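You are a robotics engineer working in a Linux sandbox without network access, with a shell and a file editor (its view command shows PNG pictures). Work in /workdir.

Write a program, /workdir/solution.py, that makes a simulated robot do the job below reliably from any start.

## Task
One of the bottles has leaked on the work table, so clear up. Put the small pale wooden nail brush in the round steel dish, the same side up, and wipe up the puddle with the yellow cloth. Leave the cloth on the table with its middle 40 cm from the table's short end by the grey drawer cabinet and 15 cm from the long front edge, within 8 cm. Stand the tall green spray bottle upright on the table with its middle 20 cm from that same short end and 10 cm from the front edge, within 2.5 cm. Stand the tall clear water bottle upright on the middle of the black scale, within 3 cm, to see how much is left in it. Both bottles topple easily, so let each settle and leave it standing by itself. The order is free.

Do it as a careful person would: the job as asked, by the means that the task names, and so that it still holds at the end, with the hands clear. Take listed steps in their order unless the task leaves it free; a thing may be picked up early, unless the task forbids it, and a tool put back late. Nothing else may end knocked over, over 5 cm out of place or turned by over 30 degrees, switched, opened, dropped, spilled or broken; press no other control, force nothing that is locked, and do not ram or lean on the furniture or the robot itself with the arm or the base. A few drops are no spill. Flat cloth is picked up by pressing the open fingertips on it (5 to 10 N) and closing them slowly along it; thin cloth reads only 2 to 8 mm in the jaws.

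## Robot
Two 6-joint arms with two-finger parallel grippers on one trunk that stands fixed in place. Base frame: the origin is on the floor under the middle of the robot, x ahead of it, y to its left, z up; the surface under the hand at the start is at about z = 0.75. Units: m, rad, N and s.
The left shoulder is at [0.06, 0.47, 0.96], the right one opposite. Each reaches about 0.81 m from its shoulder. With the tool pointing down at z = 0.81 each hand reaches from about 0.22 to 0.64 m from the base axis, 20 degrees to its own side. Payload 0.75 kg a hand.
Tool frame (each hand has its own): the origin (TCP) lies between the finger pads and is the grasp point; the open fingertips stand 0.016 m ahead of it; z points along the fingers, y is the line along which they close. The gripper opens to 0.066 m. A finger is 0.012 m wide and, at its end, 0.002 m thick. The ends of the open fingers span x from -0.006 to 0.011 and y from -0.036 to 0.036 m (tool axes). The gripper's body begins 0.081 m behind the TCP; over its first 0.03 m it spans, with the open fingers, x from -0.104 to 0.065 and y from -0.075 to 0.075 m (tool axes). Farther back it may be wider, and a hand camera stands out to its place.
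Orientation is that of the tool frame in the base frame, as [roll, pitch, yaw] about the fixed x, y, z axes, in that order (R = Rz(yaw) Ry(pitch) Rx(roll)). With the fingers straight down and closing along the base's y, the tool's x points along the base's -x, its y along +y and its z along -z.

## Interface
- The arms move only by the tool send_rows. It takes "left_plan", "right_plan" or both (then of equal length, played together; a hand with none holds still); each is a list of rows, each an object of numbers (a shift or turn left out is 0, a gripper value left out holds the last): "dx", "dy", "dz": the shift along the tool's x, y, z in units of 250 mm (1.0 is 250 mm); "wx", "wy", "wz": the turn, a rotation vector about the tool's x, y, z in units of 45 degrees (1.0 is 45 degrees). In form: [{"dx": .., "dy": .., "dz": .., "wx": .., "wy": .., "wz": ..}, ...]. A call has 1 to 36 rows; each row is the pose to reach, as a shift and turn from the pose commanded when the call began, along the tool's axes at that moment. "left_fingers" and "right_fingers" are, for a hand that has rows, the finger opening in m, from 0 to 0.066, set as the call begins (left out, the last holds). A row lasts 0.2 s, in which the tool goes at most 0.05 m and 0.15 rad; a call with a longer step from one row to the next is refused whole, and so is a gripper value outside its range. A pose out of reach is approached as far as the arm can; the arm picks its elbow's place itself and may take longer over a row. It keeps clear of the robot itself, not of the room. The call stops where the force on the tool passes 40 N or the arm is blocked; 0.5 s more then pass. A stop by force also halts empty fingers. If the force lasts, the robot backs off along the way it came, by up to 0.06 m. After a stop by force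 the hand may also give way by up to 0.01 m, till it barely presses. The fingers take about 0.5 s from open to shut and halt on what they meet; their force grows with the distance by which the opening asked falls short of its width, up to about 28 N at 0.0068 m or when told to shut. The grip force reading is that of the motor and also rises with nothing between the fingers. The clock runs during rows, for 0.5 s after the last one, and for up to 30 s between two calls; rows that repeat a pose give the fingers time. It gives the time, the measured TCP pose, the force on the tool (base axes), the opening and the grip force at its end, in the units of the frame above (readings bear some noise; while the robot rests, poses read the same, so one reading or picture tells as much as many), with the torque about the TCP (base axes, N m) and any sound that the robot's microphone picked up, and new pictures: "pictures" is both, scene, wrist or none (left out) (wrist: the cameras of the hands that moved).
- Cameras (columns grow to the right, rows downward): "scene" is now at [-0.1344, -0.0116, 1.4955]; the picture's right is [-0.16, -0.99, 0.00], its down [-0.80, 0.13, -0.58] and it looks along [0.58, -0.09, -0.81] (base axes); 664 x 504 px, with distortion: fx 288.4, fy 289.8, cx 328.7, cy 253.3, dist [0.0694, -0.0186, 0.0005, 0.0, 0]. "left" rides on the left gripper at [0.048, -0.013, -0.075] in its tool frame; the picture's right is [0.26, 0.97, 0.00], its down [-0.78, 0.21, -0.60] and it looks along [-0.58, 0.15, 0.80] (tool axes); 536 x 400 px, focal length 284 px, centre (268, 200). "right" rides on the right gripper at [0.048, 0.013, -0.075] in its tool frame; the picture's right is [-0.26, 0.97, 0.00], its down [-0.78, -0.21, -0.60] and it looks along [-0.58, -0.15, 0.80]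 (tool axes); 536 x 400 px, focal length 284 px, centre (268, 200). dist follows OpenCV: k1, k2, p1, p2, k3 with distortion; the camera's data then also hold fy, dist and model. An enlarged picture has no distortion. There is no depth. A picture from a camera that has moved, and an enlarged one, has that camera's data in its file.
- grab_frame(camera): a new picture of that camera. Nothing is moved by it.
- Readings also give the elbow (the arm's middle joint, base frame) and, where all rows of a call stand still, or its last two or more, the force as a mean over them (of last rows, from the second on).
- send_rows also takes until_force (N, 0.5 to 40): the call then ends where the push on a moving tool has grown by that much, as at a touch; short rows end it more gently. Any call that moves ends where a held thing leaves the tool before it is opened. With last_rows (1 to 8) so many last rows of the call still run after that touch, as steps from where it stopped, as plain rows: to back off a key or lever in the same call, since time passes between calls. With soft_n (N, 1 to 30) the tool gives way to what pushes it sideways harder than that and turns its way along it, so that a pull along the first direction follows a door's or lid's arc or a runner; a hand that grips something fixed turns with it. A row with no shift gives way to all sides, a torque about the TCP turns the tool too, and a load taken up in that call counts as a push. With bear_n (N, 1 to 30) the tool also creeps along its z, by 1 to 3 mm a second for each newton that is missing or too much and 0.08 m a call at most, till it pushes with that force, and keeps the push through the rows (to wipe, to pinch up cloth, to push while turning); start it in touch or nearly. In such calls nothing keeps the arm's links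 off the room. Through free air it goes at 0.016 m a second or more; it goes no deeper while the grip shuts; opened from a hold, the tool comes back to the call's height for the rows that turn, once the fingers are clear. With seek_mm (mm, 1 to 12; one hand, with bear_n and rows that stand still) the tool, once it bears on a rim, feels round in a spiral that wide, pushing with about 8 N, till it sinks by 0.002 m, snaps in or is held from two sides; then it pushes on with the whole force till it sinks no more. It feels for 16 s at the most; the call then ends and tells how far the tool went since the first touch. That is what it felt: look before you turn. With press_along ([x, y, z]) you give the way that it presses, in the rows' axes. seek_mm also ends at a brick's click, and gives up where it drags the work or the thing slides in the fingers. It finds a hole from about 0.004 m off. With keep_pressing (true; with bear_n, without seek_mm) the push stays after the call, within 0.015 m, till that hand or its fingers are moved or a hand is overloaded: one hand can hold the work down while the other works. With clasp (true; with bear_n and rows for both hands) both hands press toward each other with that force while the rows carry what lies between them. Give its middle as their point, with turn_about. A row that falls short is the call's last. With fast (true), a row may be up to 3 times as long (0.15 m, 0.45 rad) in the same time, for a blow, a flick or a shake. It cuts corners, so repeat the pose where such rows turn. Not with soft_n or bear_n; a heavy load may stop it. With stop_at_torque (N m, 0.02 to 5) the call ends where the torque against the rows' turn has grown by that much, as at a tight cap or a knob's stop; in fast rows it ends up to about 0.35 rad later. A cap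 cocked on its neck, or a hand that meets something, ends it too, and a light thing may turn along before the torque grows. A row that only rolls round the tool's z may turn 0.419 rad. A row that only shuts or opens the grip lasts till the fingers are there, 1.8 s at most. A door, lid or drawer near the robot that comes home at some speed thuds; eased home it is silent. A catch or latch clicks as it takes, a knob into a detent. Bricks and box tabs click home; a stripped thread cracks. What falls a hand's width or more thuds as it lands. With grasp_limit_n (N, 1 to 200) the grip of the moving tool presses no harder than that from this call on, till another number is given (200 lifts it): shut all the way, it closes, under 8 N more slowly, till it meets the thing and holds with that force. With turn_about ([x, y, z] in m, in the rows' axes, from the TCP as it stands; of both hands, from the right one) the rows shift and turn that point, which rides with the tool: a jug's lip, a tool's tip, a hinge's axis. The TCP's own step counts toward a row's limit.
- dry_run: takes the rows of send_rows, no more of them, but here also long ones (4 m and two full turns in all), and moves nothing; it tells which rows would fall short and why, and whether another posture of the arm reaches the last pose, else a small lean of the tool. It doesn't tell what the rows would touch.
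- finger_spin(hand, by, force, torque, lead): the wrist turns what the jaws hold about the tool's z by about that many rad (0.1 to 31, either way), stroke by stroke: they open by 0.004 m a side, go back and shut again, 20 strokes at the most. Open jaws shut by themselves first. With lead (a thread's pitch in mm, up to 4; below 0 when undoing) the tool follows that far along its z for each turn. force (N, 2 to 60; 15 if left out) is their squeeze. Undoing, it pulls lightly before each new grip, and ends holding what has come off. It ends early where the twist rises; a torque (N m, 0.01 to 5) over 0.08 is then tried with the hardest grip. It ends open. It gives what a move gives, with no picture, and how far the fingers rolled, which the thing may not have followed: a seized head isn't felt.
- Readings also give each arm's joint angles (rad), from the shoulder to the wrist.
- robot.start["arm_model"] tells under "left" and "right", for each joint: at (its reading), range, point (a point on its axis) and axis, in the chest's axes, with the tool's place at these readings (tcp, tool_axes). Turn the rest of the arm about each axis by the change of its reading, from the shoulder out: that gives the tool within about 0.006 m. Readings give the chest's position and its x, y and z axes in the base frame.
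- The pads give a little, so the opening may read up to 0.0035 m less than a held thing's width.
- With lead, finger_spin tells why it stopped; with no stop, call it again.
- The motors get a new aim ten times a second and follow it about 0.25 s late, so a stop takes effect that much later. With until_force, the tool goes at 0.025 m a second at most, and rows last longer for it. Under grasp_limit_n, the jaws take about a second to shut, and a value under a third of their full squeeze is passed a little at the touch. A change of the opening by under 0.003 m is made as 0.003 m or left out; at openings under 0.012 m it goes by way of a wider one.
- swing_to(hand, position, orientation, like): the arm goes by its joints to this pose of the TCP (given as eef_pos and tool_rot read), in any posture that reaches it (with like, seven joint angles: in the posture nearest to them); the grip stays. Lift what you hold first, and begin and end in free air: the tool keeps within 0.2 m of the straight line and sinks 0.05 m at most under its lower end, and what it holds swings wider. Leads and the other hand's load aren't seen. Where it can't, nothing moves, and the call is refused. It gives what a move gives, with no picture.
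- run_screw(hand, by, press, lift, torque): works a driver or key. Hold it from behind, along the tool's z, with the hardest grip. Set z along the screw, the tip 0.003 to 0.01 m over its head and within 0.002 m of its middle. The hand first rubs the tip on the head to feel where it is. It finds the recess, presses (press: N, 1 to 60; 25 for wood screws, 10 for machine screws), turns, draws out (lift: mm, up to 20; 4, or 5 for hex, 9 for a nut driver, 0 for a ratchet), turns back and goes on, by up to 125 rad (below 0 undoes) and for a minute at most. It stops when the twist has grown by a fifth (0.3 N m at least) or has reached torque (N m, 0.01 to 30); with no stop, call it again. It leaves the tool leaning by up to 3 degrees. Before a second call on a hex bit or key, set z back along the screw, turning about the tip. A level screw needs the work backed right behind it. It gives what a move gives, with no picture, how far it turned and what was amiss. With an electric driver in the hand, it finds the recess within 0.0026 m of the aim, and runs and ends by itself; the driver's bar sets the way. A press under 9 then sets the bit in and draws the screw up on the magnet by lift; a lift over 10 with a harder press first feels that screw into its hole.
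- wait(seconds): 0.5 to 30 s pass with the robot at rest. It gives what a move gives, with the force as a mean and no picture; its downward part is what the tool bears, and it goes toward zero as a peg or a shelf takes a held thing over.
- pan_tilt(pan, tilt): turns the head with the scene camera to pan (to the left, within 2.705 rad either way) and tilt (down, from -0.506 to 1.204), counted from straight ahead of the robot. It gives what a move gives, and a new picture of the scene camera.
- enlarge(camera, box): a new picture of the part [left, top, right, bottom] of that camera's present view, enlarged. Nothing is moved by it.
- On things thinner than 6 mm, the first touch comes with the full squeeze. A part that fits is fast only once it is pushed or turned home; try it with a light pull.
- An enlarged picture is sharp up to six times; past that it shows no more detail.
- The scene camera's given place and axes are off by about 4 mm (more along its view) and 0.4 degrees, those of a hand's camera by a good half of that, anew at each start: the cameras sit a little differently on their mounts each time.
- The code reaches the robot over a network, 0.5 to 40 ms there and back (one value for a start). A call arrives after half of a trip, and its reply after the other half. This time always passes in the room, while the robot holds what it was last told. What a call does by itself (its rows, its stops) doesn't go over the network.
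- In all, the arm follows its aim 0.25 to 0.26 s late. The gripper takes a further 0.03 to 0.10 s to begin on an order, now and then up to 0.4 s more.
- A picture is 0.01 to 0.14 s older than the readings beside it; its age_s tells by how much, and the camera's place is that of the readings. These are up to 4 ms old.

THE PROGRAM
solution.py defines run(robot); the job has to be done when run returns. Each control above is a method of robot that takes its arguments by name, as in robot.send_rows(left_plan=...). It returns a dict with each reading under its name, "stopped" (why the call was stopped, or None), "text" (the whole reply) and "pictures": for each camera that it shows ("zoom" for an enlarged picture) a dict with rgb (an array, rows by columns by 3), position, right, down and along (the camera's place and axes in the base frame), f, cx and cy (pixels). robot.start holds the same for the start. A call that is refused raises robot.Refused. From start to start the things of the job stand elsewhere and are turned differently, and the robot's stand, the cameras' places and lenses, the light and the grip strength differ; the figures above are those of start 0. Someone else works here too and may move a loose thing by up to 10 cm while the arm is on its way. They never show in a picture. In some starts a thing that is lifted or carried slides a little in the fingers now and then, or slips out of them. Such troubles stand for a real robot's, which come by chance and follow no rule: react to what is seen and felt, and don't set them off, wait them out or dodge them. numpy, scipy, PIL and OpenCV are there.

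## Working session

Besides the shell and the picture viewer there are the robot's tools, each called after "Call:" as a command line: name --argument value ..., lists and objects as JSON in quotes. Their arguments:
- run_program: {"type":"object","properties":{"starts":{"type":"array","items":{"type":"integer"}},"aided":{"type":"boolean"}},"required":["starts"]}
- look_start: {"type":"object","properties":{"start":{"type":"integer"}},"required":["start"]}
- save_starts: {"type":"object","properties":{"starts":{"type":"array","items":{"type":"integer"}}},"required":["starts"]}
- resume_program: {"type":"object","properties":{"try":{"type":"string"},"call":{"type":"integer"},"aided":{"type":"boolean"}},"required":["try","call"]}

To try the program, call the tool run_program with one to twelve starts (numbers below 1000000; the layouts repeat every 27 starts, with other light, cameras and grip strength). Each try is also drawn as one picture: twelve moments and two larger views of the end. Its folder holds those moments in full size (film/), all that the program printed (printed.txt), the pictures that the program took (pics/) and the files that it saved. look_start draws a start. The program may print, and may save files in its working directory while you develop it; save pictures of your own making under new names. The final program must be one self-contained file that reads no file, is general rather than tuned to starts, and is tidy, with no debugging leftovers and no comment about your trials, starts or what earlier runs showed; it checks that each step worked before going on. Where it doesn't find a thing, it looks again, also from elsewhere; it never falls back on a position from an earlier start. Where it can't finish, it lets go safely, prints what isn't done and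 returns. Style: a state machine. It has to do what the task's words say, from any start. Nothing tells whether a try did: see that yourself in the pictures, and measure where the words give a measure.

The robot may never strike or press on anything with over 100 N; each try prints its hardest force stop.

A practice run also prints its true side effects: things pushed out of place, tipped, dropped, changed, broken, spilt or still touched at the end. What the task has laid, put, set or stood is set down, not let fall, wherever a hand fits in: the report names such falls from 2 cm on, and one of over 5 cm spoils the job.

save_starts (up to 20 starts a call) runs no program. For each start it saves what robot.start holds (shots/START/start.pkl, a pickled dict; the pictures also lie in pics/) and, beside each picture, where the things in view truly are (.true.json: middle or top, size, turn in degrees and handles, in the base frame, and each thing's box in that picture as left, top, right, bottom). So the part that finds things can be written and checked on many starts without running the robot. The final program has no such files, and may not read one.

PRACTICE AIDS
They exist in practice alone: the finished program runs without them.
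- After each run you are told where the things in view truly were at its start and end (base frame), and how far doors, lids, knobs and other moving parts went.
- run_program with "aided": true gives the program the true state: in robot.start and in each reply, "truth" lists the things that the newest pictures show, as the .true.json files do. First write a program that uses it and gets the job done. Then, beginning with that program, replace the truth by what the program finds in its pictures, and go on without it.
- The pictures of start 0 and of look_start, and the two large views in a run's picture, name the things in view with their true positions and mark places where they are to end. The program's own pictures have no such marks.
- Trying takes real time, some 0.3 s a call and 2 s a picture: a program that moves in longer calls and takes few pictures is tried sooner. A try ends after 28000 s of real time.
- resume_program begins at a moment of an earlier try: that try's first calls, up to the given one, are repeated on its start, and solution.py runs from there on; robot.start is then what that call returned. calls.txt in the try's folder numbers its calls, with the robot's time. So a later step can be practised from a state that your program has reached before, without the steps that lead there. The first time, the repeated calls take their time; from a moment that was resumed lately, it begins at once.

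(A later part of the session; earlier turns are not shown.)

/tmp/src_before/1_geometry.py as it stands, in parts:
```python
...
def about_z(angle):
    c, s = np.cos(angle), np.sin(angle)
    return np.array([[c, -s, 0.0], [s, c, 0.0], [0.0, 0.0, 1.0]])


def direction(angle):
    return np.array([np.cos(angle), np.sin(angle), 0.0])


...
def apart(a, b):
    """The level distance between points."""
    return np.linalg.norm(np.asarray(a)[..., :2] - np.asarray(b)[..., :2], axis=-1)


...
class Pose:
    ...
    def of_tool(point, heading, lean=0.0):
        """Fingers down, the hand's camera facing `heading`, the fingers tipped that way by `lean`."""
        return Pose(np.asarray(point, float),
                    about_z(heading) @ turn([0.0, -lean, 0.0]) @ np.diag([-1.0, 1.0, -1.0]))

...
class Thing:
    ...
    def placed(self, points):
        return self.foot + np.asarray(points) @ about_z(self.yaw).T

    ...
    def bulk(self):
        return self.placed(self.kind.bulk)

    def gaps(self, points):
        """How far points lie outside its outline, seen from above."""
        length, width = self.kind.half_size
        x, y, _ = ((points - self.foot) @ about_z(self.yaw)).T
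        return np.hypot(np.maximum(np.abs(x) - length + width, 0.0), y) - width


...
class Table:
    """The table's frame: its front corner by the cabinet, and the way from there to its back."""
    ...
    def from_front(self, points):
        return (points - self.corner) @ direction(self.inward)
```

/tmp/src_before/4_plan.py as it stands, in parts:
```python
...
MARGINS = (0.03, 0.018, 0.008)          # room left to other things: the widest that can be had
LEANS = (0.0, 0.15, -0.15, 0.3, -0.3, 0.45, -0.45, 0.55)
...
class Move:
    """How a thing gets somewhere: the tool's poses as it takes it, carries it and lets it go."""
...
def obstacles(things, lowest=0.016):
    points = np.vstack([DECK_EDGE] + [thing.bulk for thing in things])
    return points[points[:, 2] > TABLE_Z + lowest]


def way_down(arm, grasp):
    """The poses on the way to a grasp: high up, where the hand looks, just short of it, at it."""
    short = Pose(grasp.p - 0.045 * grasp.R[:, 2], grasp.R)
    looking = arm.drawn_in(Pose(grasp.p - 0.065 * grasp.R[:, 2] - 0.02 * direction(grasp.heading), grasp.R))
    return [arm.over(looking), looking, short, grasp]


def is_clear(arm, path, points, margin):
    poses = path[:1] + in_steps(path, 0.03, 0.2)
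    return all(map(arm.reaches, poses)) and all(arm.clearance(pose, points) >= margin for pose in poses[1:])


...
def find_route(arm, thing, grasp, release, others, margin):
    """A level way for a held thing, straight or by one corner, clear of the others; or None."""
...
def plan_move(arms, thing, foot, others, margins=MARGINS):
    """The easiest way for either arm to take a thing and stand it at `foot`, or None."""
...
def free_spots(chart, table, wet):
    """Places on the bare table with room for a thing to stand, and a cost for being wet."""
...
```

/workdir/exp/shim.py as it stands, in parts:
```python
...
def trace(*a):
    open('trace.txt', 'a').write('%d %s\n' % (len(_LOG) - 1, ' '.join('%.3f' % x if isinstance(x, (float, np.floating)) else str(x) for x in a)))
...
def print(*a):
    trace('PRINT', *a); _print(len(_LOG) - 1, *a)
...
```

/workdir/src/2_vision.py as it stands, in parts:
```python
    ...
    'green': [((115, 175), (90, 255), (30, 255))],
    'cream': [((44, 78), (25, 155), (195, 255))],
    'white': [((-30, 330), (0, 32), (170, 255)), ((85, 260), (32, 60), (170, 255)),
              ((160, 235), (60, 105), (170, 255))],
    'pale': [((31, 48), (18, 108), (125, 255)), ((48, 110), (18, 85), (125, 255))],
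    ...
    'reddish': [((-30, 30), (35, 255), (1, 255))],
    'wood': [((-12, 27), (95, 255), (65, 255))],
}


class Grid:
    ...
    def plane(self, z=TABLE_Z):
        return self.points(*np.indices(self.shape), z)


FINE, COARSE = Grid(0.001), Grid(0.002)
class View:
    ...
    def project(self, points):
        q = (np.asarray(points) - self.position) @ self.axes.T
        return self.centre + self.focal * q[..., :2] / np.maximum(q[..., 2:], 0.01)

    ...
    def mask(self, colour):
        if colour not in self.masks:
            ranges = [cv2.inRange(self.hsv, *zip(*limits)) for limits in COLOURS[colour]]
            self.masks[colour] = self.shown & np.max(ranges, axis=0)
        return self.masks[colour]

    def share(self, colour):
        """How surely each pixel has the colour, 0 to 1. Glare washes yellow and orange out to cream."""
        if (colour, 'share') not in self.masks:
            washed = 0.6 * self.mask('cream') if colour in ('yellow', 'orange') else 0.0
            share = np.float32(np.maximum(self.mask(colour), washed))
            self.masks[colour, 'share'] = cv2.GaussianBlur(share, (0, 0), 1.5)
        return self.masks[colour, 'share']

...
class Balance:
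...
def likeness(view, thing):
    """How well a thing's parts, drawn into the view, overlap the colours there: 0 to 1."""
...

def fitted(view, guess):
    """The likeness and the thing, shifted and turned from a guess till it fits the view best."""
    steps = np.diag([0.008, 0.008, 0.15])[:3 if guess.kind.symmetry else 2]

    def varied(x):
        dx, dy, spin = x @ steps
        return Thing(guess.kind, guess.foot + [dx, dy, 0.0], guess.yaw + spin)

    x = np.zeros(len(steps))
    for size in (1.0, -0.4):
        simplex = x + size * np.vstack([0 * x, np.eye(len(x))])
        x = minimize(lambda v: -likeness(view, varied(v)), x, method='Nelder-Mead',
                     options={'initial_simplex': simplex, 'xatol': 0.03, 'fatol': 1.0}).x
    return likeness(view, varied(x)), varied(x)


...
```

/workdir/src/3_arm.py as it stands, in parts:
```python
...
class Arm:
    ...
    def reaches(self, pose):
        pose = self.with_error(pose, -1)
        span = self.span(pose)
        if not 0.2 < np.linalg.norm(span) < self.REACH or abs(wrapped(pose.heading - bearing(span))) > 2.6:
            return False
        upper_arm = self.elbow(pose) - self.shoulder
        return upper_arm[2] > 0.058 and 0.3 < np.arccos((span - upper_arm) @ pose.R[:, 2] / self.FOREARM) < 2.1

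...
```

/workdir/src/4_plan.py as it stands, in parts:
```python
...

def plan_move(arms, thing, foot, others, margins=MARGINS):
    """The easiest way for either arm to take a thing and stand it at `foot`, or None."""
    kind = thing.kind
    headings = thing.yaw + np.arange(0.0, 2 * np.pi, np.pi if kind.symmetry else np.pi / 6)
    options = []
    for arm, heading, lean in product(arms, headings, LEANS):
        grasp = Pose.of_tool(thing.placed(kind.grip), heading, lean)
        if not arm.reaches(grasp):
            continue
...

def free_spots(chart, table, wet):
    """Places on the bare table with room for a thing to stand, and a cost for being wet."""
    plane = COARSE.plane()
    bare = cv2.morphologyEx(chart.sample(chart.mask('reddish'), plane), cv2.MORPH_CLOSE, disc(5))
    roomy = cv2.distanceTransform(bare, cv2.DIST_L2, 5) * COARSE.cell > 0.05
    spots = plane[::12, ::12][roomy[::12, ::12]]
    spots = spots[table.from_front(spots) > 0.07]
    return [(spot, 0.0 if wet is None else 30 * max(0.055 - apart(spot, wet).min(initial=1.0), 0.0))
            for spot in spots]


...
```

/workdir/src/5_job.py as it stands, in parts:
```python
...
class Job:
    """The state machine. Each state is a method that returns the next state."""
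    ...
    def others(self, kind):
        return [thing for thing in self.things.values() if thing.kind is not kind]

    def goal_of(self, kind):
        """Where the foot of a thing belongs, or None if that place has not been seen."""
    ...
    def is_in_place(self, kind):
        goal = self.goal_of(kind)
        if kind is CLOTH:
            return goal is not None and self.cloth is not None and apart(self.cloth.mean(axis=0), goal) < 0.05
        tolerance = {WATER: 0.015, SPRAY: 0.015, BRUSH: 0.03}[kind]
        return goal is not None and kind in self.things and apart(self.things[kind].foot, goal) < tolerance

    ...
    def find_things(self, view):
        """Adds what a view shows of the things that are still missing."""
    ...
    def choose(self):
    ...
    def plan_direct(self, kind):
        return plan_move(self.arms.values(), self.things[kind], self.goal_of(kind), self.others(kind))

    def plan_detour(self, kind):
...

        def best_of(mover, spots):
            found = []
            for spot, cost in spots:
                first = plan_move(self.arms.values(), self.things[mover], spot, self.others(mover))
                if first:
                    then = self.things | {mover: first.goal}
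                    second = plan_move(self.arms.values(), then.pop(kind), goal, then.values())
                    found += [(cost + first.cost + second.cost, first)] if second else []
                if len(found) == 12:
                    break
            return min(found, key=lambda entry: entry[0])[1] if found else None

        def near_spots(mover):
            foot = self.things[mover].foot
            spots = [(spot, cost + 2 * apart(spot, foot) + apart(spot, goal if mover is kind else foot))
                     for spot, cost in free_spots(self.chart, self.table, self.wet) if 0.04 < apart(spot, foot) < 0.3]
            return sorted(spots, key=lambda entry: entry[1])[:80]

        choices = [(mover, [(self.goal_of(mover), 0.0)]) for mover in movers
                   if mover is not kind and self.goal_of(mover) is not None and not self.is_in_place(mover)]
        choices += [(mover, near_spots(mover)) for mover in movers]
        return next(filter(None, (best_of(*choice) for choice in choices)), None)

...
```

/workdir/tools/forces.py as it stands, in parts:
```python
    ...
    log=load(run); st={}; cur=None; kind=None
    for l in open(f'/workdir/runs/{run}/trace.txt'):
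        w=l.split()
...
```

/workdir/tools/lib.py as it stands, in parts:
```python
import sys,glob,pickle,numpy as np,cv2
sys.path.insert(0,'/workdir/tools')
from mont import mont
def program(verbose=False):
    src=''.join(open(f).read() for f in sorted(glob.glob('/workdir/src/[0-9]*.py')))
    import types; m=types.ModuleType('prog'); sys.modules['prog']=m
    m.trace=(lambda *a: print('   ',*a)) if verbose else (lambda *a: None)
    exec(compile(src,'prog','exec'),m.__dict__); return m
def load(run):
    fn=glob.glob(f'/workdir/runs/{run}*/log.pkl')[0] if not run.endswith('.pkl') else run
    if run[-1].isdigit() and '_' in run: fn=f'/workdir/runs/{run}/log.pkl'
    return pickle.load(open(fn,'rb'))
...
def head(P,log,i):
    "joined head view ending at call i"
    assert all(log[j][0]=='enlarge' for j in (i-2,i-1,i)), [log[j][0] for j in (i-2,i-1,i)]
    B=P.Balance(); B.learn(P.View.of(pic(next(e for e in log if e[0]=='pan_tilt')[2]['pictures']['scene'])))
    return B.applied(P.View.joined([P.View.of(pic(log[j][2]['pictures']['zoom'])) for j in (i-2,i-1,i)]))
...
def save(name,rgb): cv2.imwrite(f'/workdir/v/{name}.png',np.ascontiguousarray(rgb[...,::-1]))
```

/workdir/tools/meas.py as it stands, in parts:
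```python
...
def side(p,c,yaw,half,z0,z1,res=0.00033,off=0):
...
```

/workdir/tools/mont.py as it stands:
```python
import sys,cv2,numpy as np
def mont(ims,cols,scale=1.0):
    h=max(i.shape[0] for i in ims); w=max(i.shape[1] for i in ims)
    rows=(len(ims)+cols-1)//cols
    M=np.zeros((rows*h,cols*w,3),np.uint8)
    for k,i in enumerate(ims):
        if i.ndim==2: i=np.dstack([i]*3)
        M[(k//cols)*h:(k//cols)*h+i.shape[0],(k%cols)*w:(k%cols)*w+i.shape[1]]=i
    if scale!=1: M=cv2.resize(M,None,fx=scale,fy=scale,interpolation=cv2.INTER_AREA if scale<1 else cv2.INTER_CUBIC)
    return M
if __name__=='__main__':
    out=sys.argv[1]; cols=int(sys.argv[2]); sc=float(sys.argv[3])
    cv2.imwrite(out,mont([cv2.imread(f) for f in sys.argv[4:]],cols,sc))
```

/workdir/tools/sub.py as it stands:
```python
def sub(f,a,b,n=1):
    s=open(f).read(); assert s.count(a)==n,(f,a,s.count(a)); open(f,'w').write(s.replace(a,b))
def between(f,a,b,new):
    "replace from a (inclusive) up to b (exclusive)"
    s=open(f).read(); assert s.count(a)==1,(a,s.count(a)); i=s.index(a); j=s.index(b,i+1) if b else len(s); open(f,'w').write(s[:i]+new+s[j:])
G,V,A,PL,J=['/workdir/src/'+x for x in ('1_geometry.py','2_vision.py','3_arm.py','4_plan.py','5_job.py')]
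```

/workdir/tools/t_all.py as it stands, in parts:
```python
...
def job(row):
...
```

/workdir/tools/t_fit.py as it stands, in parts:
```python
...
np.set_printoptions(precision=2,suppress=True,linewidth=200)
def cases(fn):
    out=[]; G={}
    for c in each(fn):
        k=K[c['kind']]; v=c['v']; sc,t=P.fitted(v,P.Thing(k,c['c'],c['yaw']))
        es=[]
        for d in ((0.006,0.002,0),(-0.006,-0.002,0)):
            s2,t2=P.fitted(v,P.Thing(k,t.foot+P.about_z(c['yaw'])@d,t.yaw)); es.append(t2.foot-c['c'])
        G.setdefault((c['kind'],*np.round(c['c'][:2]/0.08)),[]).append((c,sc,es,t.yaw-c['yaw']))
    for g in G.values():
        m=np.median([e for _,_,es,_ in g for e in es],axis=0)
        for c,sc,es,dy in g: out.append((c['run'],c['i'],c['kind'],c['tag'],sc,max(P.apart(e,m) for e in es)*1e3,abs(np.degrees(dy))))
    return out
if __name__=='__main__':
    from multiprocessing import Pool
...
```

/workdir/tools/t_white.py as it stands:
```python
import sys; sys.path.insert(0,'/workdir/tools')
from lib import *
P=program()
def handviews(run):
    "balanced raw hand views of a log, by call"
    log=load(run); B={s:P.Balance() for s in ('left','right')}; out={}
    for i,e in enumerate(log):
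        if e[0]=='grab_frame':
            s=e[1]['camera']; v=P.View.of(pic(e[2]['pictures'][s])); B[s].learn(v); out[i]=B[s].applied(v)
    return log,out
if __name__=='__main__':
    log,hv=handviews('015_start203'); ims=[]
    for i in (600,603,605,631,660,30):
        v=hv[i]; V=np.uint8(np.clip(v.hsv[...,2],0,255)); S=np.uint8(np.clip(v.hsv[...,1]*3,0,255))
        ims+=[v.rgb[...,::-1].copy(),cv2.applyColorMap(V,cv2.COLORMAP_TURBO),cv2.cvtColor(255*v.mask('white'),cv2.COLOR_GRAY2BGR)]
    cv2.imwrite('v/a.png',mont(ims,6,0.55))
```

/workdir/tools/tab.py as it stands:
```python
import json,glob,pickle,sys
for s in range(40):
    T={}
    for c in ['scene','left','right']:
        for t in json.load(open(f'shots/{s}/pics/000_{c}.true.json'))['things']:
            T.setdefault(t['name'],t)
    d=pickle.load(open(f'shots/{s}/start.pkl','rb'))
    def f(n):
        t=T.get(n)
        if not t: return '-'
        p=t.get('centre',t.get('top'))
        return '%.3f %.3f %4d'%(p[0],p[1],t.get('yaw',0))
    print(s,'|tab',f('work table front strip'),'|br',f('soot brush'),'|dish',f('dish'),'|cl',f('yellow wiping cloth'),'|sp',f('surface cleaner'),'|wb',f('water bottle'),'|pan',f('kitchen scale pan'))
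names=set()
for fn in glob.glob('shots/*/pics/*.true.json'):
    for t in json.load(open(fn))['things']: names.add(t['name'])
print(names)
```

View /workdir/v/a.png

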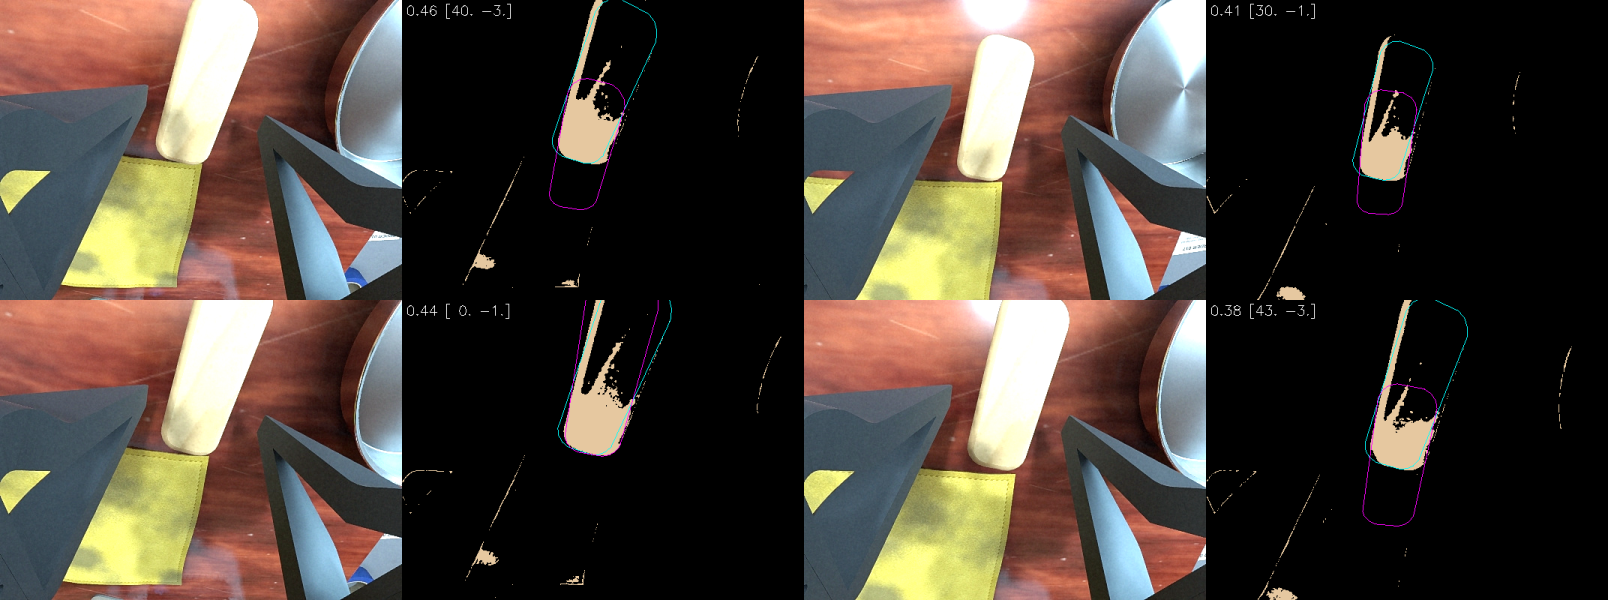

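```bash
cd /workdir && cat > tools/replan.py <<'E'
import sys,re,time; sys.path.insert(0,'/workdir/tools')
from lib import *
P=program(); np.set_printoptions(precision=3,suppress=True,linewidth=200)
def job_at(run,h):
    log=load(run)
    class R: Refused=Exception; start=log[0][2]
    J=P.Job(R); J.chart=head(P,log,h); J.find_things(J.chart)
    for l in open(f'/workdir/runs/{run}/trace.txt'):
        w=l.replace('[',' ').replace(']',' ').split()
        if int(w[0])>h+3: break
        if w[1]=='look': e=np.array(w[4:10],float); J.arms[w[2]].error=np.array([np.radians(e[:3]),e[3:]/1e3])
        if w[1]=='table': J.table=eval(l.split(' ',2)[2],dict(Table=P.Table,array=np.array))
    return J
if __name__=='__main__':
    J=job_at('022_start555',188); print({s:a.error for s,a in J.arms.items()})
    k=P.SPRAY; th=J.things[k]; goal=J.goal_of(k); print(th.foot,goal)
    spots=P.free_spots(J.chart,J.table,J.wet); im=J.chart.rgb.copy()
    for s,c in spots:
        if P.apart(s,th.foot)>0.3: continue
        f=P.plan_move(J.arms.values(),th,s,J.others(k)); g=f and P.plan_move(J.arms.values(),f.goal,goal,J.others(k))
        cv2.circle(im,tuple(J.chart.project(s).astype(int)),5,(0,255,0) if g else (255,255,0) if f else (0,0,255),-1)
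        if f and s[1]>-0.06: print(s,c,f.arm.side,'yaw %.2f'%f.goal.yaw,bool(g))
    save('a',im[100:,200:1500])
E
time python tools/replan.py
```

```text
{'left': array([[-0.053, -0.053,  0.044],
       [-0.001, -0.006,  0.011]]), 'right': array([[ 0.016,  0.012, -0.049],
       [-0.01 , -0.013,  0.005]])}
[ 0.437 -0.054  0.75 ] [0.373 0.269 0.75 ]
[0.46  0.024 0.75 ] 0.0 right yaw 0.91 False
[0.436 0.024 0.75 ] 0.0 right yaw 0.91 False
[0.412 0.048 0.75 ] 0.27000000000000046 right yaw 0.91 False
[0.412 0.024 0.75 ] 0.16568197477764252 right yaw 0.91 False
[0.388 0.072 0.75 ] 1.1534116392825942 right yaw 0.91 True
[0.388 0.048 0.75 ] 0.9899999999999994 right yaw 0.91 True
[0.388 0.024 0.75 ] 0.8450155281000751 right yaw 0.91 False
[0.364 0.072 0.75 ] 1.65 right yaw 0.91 True
[0.364 0.048 0.75 ] 1.65 right yaw 0.61 True
[0.364 0.024 0.75 ] 1.4156925097228001 right yaw 0.61 False
[0.364 0.    0.75 ] 0.8422252789298268 right yaw 0.31 False
real	0m2.754s
user	0m2.737s
sys	0m0.242s
```

View /workdir/v/a.png

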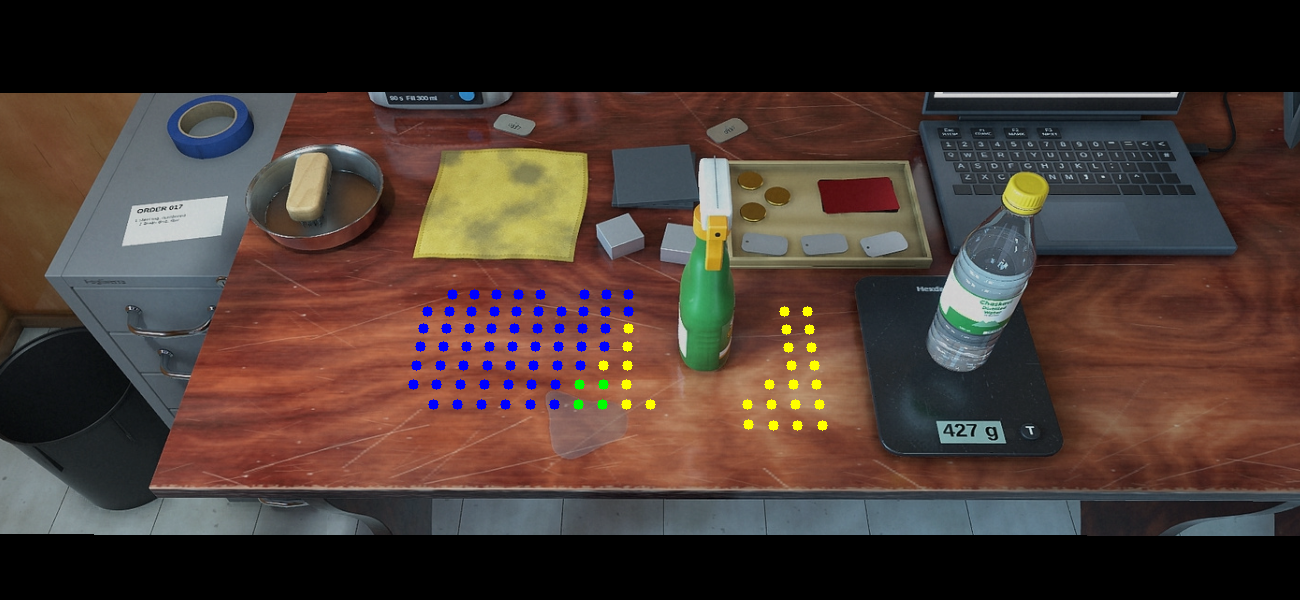

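```bash
cd /workdir && cat tools/t_all.py; ls shots | wc -l; ls shots | tr '\n' ' '; ls shots/300; grep -h " look .* True" runs/02[012]*/trace.txt | tr -d '[]' | awk '{k=$3; n[k]++; for(i=5;i<=10;i++){s[k,i]+=$i; q[k,i]+=$i*$i}} END{for(k in n){printf "%s",k; for(i=5;i<=10;i++) printf " %.1f+-%.1f",s[k,i]/n[k],sqrt(q[k,i]/n[k]-(s[k,i]/n[k])^2); print ""}}'
```

```text
# plan every layout from the true places
import sys,time,glob,json,pickle; sys.path.insert(0,'/workdir/tools')
from lib import *
import subprocess,re
P=program()
class R: Refused=Exception
log=load('014_start23'); R.start=log[0][2]
rows=subprocess.run(['python','/workdir/tools/tab.py'],capture_output=True,text=True).stdout.split('\n')[:27]
def fake_spots(J,d):
    def f(chart,table,puddle):
        g=P.COARSE.plane()[::12,::12].reshape(-1,3)
        ok=(g[:,0]>0.29+d[0])&(g[:,0]<0.455+d[0])&(g[:,1]<0.37+d[1])&(g[:,1]>-0.2+d[1])
        for t in J.things.values(): ok&=t.gaps(g)>0.05
        return [(s,30*max(0.055-P.apart(s,puddle).min(initial=1.),0.)) for s in g[ok]]
    return f
def job(row):
    f={w.split()[0]:np.array(w.split()[1:],float) for w in row.split('|')[2:]}
    J=P.Job(R); d=f['wb'][:2]-[0.39,-0.18]
    T=lambda k,v,yaw=None:P.Thing(k,np.r_[v[:2],0.75],np.radians(v[2]) if yaw is None else yaw)
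    J.things={P.BRUSH:T(P.BRUSH,f['br']),P.DISH:T(P.DISH,f['dish']),P.SPRAY:T(P.SPRAY,f['sp']),P.WATER:T(P.WATER,f['wb'],0.),P.SCALE:T(P.SCALE,f['pan']-[0.018,0,0],0.)}
    J.table=P.Table(np.r_[d+[0.22,0.42],0.75],0.)
    g=P.COARSE.plane().reshape(-1,3); J.cloth=g[(abs(g[:,:2]-f['cl'][:2])<0.088).all(1)]
    J.puddle=J.wet=g[P.apart(g,d+[0.29,0.02])<0.035]
    P.free_spots=fake_spots(J,d); return J
def play(J):
    s=''
    for i in range(8):
        t0=time.time(); st=J.choose(); m=J.move
        if st==J.finish: s+=' FINISH'; break
        ln=np.arcsin(m.grasp.R[:,2]@P.direction(m.grasp.heading))
        s+=' | %s %s h%.1f l%.2f>%.1f c%.1f'%(m.thing.kind.name[:2],m.arm.side[0],m.grasp.heading,ln,m.release.heading,m.cost)+(' r3' if len(m.route)>2 else '')+(' %.0fs'%(time.time()-t0) if time.time()-t0>2 else '')
        if m.thing.kind is P.CLOTH:
            s+=''.join(' LEFT:'+k.name for k in (P.BRUSH,P.SPRAY,P.WATER) if not J.is_in_place(k)); break
        J.things[m.thing.kind]=m.goal
        if not J.is_in_place(m.thing.kind): s+=' *'
    return s
if __name__=='__main__':
    for row in rows:
        if len(sys.argv)>1 and row.split()[0] not in sys.argv[1:]: continue
        print(row.split()[0],play(job(row)),flush=True)
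100
0 1 10 11 12 13 14 15 16 17 18 19 2 20 203 21 22 23 24 25 26 27 28 29 3 30 300 301 302 303 304 305 306 307 308 309 31 310 311 312 313 314 315 316 317 318 319 32 320 321 322 323 324 325 326 327 328 329 33 330 331 332 333 334 335 336 337 338 339 34 340 341 342 343 344 345 346 347 348 349 35 350 351 352 353 354 355 356 357 358 36 37 38 39 4 5 6 7 8 9 pics
start.pkl
left -0.4+-2.3 0.2+-1.6 0.4+-2.8 -0.6+-5.1 3.3+-6.1 0.2+-3.6
right -0.4+-2.3 0.1+-0.9 0.3+-2.1 0.6+-6.1 -1.1+-4.9 0.7+-4.0
```

```bash
cd /workdir && python - <<'E'
import sys; sys.path.insert(0,'tools')
from sub import *
between(PL,"def plan_move(","def free_spots",'''def plan_moves(arms, thing, foot, others):
    """The ways to take a thing and stand it at `foot`: for each turn of it the easiest, in order."""
    kind = thing.kind
    headings = thing.yaw + np.arange(0.0, 2 * np.pi, np.pi if kind.symmetry else np.pi / 6)
    options = []
    for arm, heading, lean in product(arms, headings, LEANS):
        grasp = Pose.of_tool(thing.placed(kind.grip), heading, lean)
        if not arm.reaches(grasp):
            continue
        strain = arm.strain(grasp)
        for spin in np.arange(-9, 10) * 0.3:
            goal = Thing(kind, foot, thing.yaw + spin)
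            release = Pose(goal.placed(kind.grip), about_z(spin) @ grasp.R)
            if arm.reaches(release):
                options.append(Move(arm, thing, goal, grasp, [], release,
                                    strain + arm.strain(release) + 0.15 * abs(spin)))
    options.sort(key=lambda move: move.cost)
    points, yaws_done = obstacles(others), set()
    for margin in MARGINS:
        approachable, routes_tried = {}, 0
        for move in (move for move in options if move.goal.yaw not in yaws_done):
            arm, key = move.arm, id(move.grasp)
            if key not in approachable:
                approachable[key] = is_clear(arm, way_down(arm, move.grasp), points, margin)
            if not approachable[key] or not is_clear(arm, way_down(arm, move.release), points, margin):
                continue
            route = find_route(arm, thing, move.grasp, move.release, others, margin)
            if route:
                yaws_done.add(move.goal.yaw)
                yield replace(move, route=route, cost=move.cost + 20 * (MARGINS[0] - margin))
            routes_tried += 1
            if routes_tried == 25:
                break


''')
sub(J,"""        return plan_move(self.arms.values(), self.things[kind], self.goal_of(kind), self.others(kind))
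""","""        return next(plan_moves(self.arms.values(), self.things[kind], self.goal_of(kind), self.others(kind)), None)
""")
between(J,"        def best_of(mover, spots):","        choices = [",'''        def pairs(mover, spots):
            for spot, cost in spots:
                firsts = plan_moves(self.arms.values(), self.things[mover], spot, self.others(mover))
                for first in islice(firsts, 7 if mover is kind and kind.symmetry else 1):
                    then = self.things | {mover: first.goal}
                    second = next(plan_moves(self.arms.values(), then.pop(kind), goal, then.values()), None)
                    if second:
                        yield cost + first.cost + second.cost, first

        def best_of(mover, spots):
            return min(islice(pairs(mover, spots), 30), key=lambda pair: pair[0], default=(0.0, None))[1]

        def near_spots(mover):
            foot = self.things[mover].foot
            spots = [(spot, cost + 2 * apart(spot, foot) + apart(spot, goal if mover is kind else foot))
                     for spot, cost in free_spots(self.chart, self.table, self.wet) if 0.04 < apart(spot, foot) < 0.3]
            return sorted(spots, key=lambda entry: entry[1])

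''')
E
cat > tools/t_stress.py <<'E'
# plan every layout with noisy places and arm errors
import sys; sys.path.insert(0,'/workdir/tools')
from t_all import *
def fake(J,d):
    def f(chart,table,puddle):
        g=P.COARSE.plane()[::12,::12].reshape(-1,3)
        ok=(g[:,0]>0.295+d[0])&(g[:,0]<0.445+d[0])&(g[:,1]<0.37+d[1])&(g[:,1]>-0.2+d[1])
        for t in J.things.values():
            ok&=t.gaps(g)>0.05
            if t.kind in(P.SPRAY,P.WATER): ok&=~((g[:,0]>t.foot[0])&(abs(g[:,1]-t.foot[1]*(g[:,0]+.13)/(t.foot[0]+.13))<0.085))
        return [(s,30*max(0.055-P.apart(s,puddle).min(initial=1.),0.)) for s in g[ok]]
    return f
def case(a):
    row,seed=a; rng=np.random.default_rng(seed*100+int(row.split()[0])); J=job(row); d=J.table.corner[:2]-[0.22,0.42]
    off=np.r_[rng.normal(0,0.005,2),0]
    J.things={k:P.Thing(k,t.foot+off,t.yaw) for k,t in J.things.items()}; J.table=P.Table(J.table.corner+off,0.); J.cloth=J.cloth+off
    if seed%2 and 1:
        for _ in range(30):
            b=J.things[P.BRUSH]; n=P.Thing(P.BRUSH,b.foot+rng.uniform(0.04,0.1)*P.direction(rng.uniform(0,7)),b.yaw+rng.normal(0,0.4))
            if all(t.gaps(n.bulk).min()>0.015 for t in J.others(P.BRUSH)) and J.table.from_front(n.bulk).min()>0.01 and n.bulk[:,0].max()<0.5+d[0]: J.things[P.BRUSH]=n; break
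    for arm in J.arms.values(): arm.error=np.array([np.radians(rng.normal(0,[2.3,1.6,2.8])),off+rng.normal(0,0.004,3)])
    P.free_spots=fake(J,d); s=''; t00=time.time()
    for i in range(10):
        st=J.choose(); m=J.move
        if st in(J.finish,J.survey): s+=' FINISH'; break
        s+=' | %s %s c%.1f'%(m.thing.kind.name[:2],m.arm.side[0],m.cost)
        if m.thing.kind is P.CLOTH:
            s+=''.join(' LEFT:'+k.name for k in (P.BRUSH,P.SPRAY,P.WATER) if not J.is_in_place(k)); break
        J.things[m.thing.kind]=P.Thing(m.thing.kind,m.goal.foot+np.r_[rng.normal(0,0.004,2),0],m.goal.yaw+rng.normal(0,0.05))
        if not J.is_in_place(m.thing.kind): s+=' *(%.2f %.2f y%.1f wet%.0f)'%(*(m.goal.foot[:2]-d),m.goal.yaw,P.apart(m.goal.foot,J.wet).min()*1e3)
    return row.split()[0],seed,s,time.time()-t00
if __name__=='__main__':
    from multiprocessing import Pool
    seeds=range(int(sys.argv[1]),int(sys.argv[2]))
    with Pool(2) as p:
        for n,seed,s,t in p.imap(case,[(r,s) for r in rows for s in seeds if len(sys.argv)<4 or r.split()[0] in sys.argv[3:]]):
            if '*' in s or 'LEFT' in s or 'FINISH' in s or t>8: print(n,seed,s,'%.0fs'%t,flush=True)
E
time python tools/t_stress.py 0 4
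```

```text
0 0  | wa r c0.0 | br l c0.6 | sp r c1.1 *(0.36 0.07 y1.2 wet56) | sp l c0.2 | cl l c0.0 4s
0 1  | wa r c0.0 | br l c0.8 | sp r c1.1 *(0.36 0.07 y1.2 wet56) | sp l c0.3 | cl l c0.0 4s
0 2  | wa r c0.0 | br l c0.6 | sp r c1.1 *(0.36 0.07 y1.2 wet56) | sp l c0.3 | cl l c0.0 4s
0 3  | wa r c0.0 | br l c0.6 | sp r c1.1 *(0.36 0.07 y1.2 wet56) | sp l c0.2 | cl l c0.0 2s
1 3  | wa r c0.8 | br l c1.0 | sp r c1.0 *(0.34 -0.08 y1.5 wet72) | sp l c0.6 | cl l c0.0 2s
2 0  | wa r c0.2 | br l c0.5 | sp r c0.9 *(0.31 -0.05 y1.8 wet39) | sp l c0.4 | cl l c0.0 2s
2 1  | wa r c0.4 | br l c0.9 | sp r c1.0 *(0.34 -0.03 y1.5 wet33) | sp l c0.5 | cl l c0.0 3s
2 2  | wa r c0.3 | br l c0.6 | sp r c1.0 *(0.31 -0.05 y1.8 wet39) | sp l c0.4 | cl l c0.0 2s
2 3  | wa r c0.2 | br l c0.8 | sp r c0.9 *(0.31 -0.05 y1.8 wet39) | sp l c0.4 | cl l c0.0 2s
3 0  | wa r c0.1 | br l c1.2 | sp r c0.3 *(0.32 -0.07 y1.5 wet61) | sp l c0.7 | cl l c0.0 3s
3 1  | wa r c0.1 | br l c1.0 | sp r c0.3 *(0.32 -0.07 y1.5 wet61) | sp l c0.7 | cl l c0.0 3s
3 2  | wa r c0.1 | br l c1.0 | sp r c0.3 *(0.32 -0.07 y1.5 wet61) | sp l c0.8 | cl l c0.0 2s
3 3  | wa r c0.1 | br l c0.9 | sp r c0.3 *(0.32 -0.07 y1.5 wet61) | sp l c0.7 | cl l c0.0 3s
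4 0  | wa r c0.0 | br l c0.3 | sp r c0.9 *(0.36 -0.03 y1.5 wet52) | sp l c0.4 | cl l c0.0 2s
4 1  | wa r c0.0 | br l c0.2 | sp r c0.9 *(0.36 -0.03 y1.5 wet52) | sp l c0.4 | cl l c0.0 1s
4 2  | wa r c0.0 | br l c0.3 | sp r c0.9 *(0.36 -0.03 y1.5 wet52) | sp l c0.5 | cl l c0.0 1s
4 3  | wa r c0.0 | br l c0.2 | sp r c0.8 *(0.32 -0.07 y1.5 wet63) | sp l c0.5 | cl l c0.0 1s
8 0  | wa r c0.1 | br l c0.6 | sp r c0.5 *(0.36 -0.05 y1.5 wet66) | sp l c0.8 | cl l c0.0 3s
8 1  | wa r c0.1 | br l c0.6 | sp r c0.5 *(0.36 -0.05 y1.5 wet66) | sp l c0.8 | cl l c0.0 2s
8 2  | wa r c0.1 | br l c0.6 | sp r c0.5 *(0.36 -0.05 y1.5 wet66) | sp l c0.7 | cl l c0.0 2s
8 3  | wa r c0.1 | br l c0.5 | sp r c0.5 *(0.36 -0.05 y1.5 wet66) | sp l c0.8 | cl l c0.0 2s
12 0  | wa r c0.0 | br l c0.2 | sp r c1.2 *(0.39 -0.00 y1.5 wet66) | sp l c0.4 | cl l c0.0 3s
12 1  | wa r c0.0 | br l c0.0 | sp r c1.2 *(0.39 -0.00 y1.5 wet66) | sp l c0.3 | cl l c0.0 3s
12 2  | wa r c0.0 | br l c0.3 | sp r c0.8 *(0.32 -0.07 y1.5 wet63) | sp l c0.5 | cl l c0.0 2s
12 3  | wa r c0.0 | br l c0.3 | sp r c0.9 *(0.36 -0.03 y1.5 wet52) | sp l c0.4 | cl l c0.0 2s
15 0  | wa r c0.2 | br l c0.9 | sp r c1.0 *(0.34 -0.03 y1.5 wet33) | sp l c0.5 | cl l c0.0 3s
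15 1  | wa r c0.2 | br l c0.8 | sp r c1.0 *(0.31 -0.05 y1.8 wet39) | sp l c0.4 | cl l c0.0 3s
15 2  | wa r c0.2 | br l c0.8 | sp r c1.4 *(0.36 -0.00 y1.5 wet40) | sp l c0.5 | cl l c0.0 3s
15 3  | wa r c0.2 | br l c0.8 | sp r c1.4 *(0.36 -0.00 y1.5 wet40) | sp l c0.5 | cl l c0.0 3s
16 0  | wa r c0.1 | br l c0.1 | sp r c0.5 *(0.36 -0.05 y1.5 wet66) | sp l c0.8 | cl l c0.0 2s
16 1  | wa r c0.1 | br l c0.4 | sp r c0.5 *(0.36 -0.05 y1.5 wet66) | sp l c0.7 | cl l c0.0 2s
16 2  | wa r c0.1 | br l c0.1 | sp r c0.5 *(0.36 -0.05 y1.5 wet66) | sp l c0.8 | cl l c0.0 2s
16 3  | wa r c0.1 | br l c0.3 | sp r c0.4 *(0.34 -0.07 y1.5 wet70) | sp l c0.9 | cl l c0.0 2s
18 0  | wa r c0.0 | sp l c0.5 *(0.39 -0.03 y-0.6 wet73) | br l c0.1 | sp l c0.4 | cl l c0.0 31s
18 2  | wa r c0.0 | sp l c0.5 *(0.39 -0.03 y-0.6 wet73) | br l c0.1 | sp l c0.4 | cl l c0.0 20s
21 0  | wa r c0.1 | br l c0.8 | sp r c1.0 *(0.39 0.02 y1.5 wet64) | sp l c0.5 | cl l c0.0 2s
21 1  | wa r c0.1 | br l c0.9 | sp r c1.0 *(0.39 0.02 y1.5 wet64) | sp l c0.5 | cl l c0.0 2s
21 2  | wa r c0.1 | br l c0.8 | sp r c1.0 *(0.39 0.02 y1.5 wet64) | sp l c0.5 | cl l c0.0 2s
21 3  | wa r c0.1 | br l c0.5 | sp r c1.0 *(0.39 0.02 y1.5 wet64) | sp l c0.5 | cl l c0.0 2s
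24 0  | wa r c0.3 | br l c1.6 | sp r c1.1 *(0.36 -0.03 y1.5 wet50) | sp l c0.7 | cl l c0.0 2s
24 1  | wa r c0.2 | br l c1.3 | sp r c1.1 *(0.36 -0.03 y1.5 wet50) | sp l c0.6 | cl l c0.0 2s
24 2  | wa r c0.2 | br l c1.3 | sp r c1.1 *(0.36 -0.03 y1.5 wet50) | sp l c0.7 | cl l c0.0 2s
24 3  | wa r c0.3 | br l c1.3 | sp r c1.4 *(0.36 -0.00 y1.5 wet40) | sp l c0.6 | cl l c0.0 2s
25 0  | wa r c0.0 | br l c0.0 | sp r c1.4 *(0.39 0.02 y1.2 wet64) | sp l c0.4 | cl l c0.0 5s
25 1  | wa r c0.0 | br l c0.1 | sp r c0.9 *(0.36 -0.00 y1.2 wet42) | sp l c0.4 | cl l c0.0 3s
25 2  | wa r c0.0 | br l c0.0 | sp r c1.4 *(0.39 0.02 y1.2 wet64) | sp l c0.3 | cl l c0.0 7s
real	1m37.921s
user	3m2.743s
sys	0m0.927s
```

```bash
cd /workdir && python tools/cache_close.py 022 && python - <<'E'
import sys; sys.path.insert(0,'tools')
from sub import *
sub(V,"""    'cream': [((44, 78), (25, 155), (195, 255))],
""","""    'cream': [((44, 78), (25, 155), (195, 255))],
    'glaring': [((-30, 330), (0, 18), (235, 255))],
""")
sub(V,"""    'wood': [((-12, 27), (95, 255), (65, 255))],
}
""","""    'wood': [((-12, 27), (95, 255), (65, 255))],
}
WASHED_OUT = {'yellow': 'cream', 'orange': 'cream', 'pale': 'glaring'}      # what strong light makes of them
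""")
between(V,'''        """How surely each pixel has the colour''',"            self.masks[colour, 'share'] = cv2",'''        """How surely each pixel has the colour: 0 to 1."""
        if (colour, 'share') not in self.masks:
            share = np.float32(np.maximum(self.mask(colour), 0.6 * self.mask(WASHED_OUT.get(colour, colour))))
''')
between(V,"def fitted(view, guess):","    steps =",'''def fitted(view, guess, pull=0.0):
    """The likeness and the thing, shifted and turned from a guess till it fits the view best.

    A shift has to gain `pull` in likeness for each metre."""
''')
sub(V,"""    x = np.zeros(len(steps))
""","""    def cost(x):
        return pull * apart(varied(x).foot, guess.foot) - likeness(view, varied(x))

    x = np.zeros(len(steps))
""")
sub(V,"x = minimize(lambda v: -likeness(view, varied(v)), x, method","x = minimize(cost, x, method")
sub('tools/t_fit.py',"s2,t2=P.fitted(v,P.Thing(k,t.foot+P.about_z(c['yaw'])@d,t.yaw))","s2,t2=P.fitted(v,P.Thing(k,t.foot+P.about_z(c['yaw'])@d,t.yaw),PULL)")
sub('tools/t_fit.py',"sc,t=P.fitted(v,P.Thing(k,c['c'],c['yaw']))","sc,t=P.fitted(v,P.Thing(k,c['c'],c['yaw']),PULL)")
sub('tools/t_fit.py',"def cases(fn):","PULL=float(sys.argv[1]) if len(sys.argv)>1 else 0.\ndef cases(fn):")
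E
python tools/t_fit.py 0; python tools/t_fit.py 3
```

```text
('015_start203', 134, 'water', 'refit') 0.70 8.3 0.0
('015_start204', 225, 'spray', 'last') 0.68 7.8 8.5
('015_start207', 135, 'brush', 'last') 0.87 9.3 1.7
('015_start23', 164, 'spray', 'last') 0.71 8.2 5.6
('019_start203', 158, 'spray', 'last') 0.68 9.9 9.9
('020_start310', 86, 'brush', 'refit') 0.84 19.1 0.3
('021_start541', 17, 'water', 'refit') 0.43 5.8 0.0
('021_start541', 211, 'spray', 'last') 0.70 8.1 9.4
('022_start548', 158, 'brush', 'refit') 0.91 8.7 0.8
('022_start550', 83, 'brush', 'last') 0.87 20.1 1.2
('022_start550', 165, 'spray', 'last') 0.69 9.5 12.0
('022_start553', 174, 'brush', 'refit') 0.94 12.6 0.7
('022_start553', 177, 'brush', 'refit') 0.92 11.7 1.6
('022_start553', 181, 'brush', 'last') 0.78 33.9 0.0
('022_start555', 116, 'brush', 'refit') 0.65 11.3 3.5
('brush', 'last') 44 score [0.6  0.87 0.94] pos [ 0.67  2.95 16.95 33.88] yaw [0.67 2.29 2.82]
('brush', 'refit') 111 score [0.52 0.81 0.93] pos [ 0.46  1.69 10.52 19.06] yaw [0.6  1.65 3.56]
('spray', 'last') 69 score [0.54 0.66 0.71] pos [1.81 6.55 8.19 9.94] yaw [ 1.    8.68 12.03]
('spray', 'refit') 166 score [0.53 0.66 0.72] pos [0.56 1.45 3.3  6.19] yaw [0.65 1.62 3.42]
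('water', 'last') 48 score [0.75 0.84 0.89] pos [0.71 1.82 2.83 5.96] yaw [0. 0. 0.]
('water', 'refit') 109 score [0.43 0.84 0.88] pos [0.53 1.22 3.83 8.33] yaw [0. 0. 0.]
('015_start203', 134, 'water', 'refit') 0.70 8.7 0.0
('015_start23', 164, 'spray', 'last') 0.71 8.1 4.4
('019_start203', 158, 'spray', 'last') 0.67 9.9 8.7
('020_start310', 86, 'brush', 'refit') 0.84 19.5 0.3
('020_start412', 168, 'spray', 'last') 0.72 7.0 8.5
('021_start541', 17, 'water', 'refit') 0.43 2.9 0.0
('021_start541', 211, 'spray', 'last') 0.69 7.4 8.0
('022_start548', 115, 'brush', 'refit') 0.87 15.2 0.5
('022_start548', 119, 'brush', 'last') 0.85 16.4 1.5
('022_start548', 158, 'brush', 'refit') 0.91 9.0 0.3
('022_start548', 177, 'brush', 'refit') 0.86 15.8 0.4
('022_start548', 181, 'brush', 'last') 0.82 16.4 1.5
('022_start550', 83, 'brush', 'last') 0.87 20.2 1.6
('022_start550', 165, 'spray', 'last') 0.69 8.4 12.2
('022_start553', 181, 'brush', 'last') 0.61 12.0 10.0
('022_start555', 116, 'brush', 'refit') 0.65 11.9 3.6
('brush', 'last') 44 score [0.6  0.83 0.94] pos [ 0.72  5.24 16.38 20.22] yaw [0.71 2.24 9.97]
('brush', 'refit') 111 score [0.52 0.81 0.93] pos [ 0.77  2.36 11.04 19.46] yaw [0.54 1.76 3.63]
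('spray', 'last') 69 score [0.55 0.66 0.71] pos [1.81 6.2  8.06 9.93] yaw [ 1.02  8.07 12.18]
('spray', 'refit') 166 score [0.53 0.66 0.72] pos [0.69 1.85 3.33 6.24] yaw [0.69 1.85 3.31]
('water', 'last') 48 score [0.75 0.84 0.89] pos [0.88 1.7  2.83 5.94] yaw [0. 0. 0.]
('water', 'refit') 109 score [0.43 0.84 0.88] pos [0.54 1.29 3.2  8.72] yaw [0. 0. 0.]
```

```bash
cd /workdir && python tools/show_fit.py 022_start548 brush 115,119 022_start550 brush 83 022_start553 brush 174,181 022_start555 brush 116 022_start552 brush 183,266
```

```text
(no output)
```

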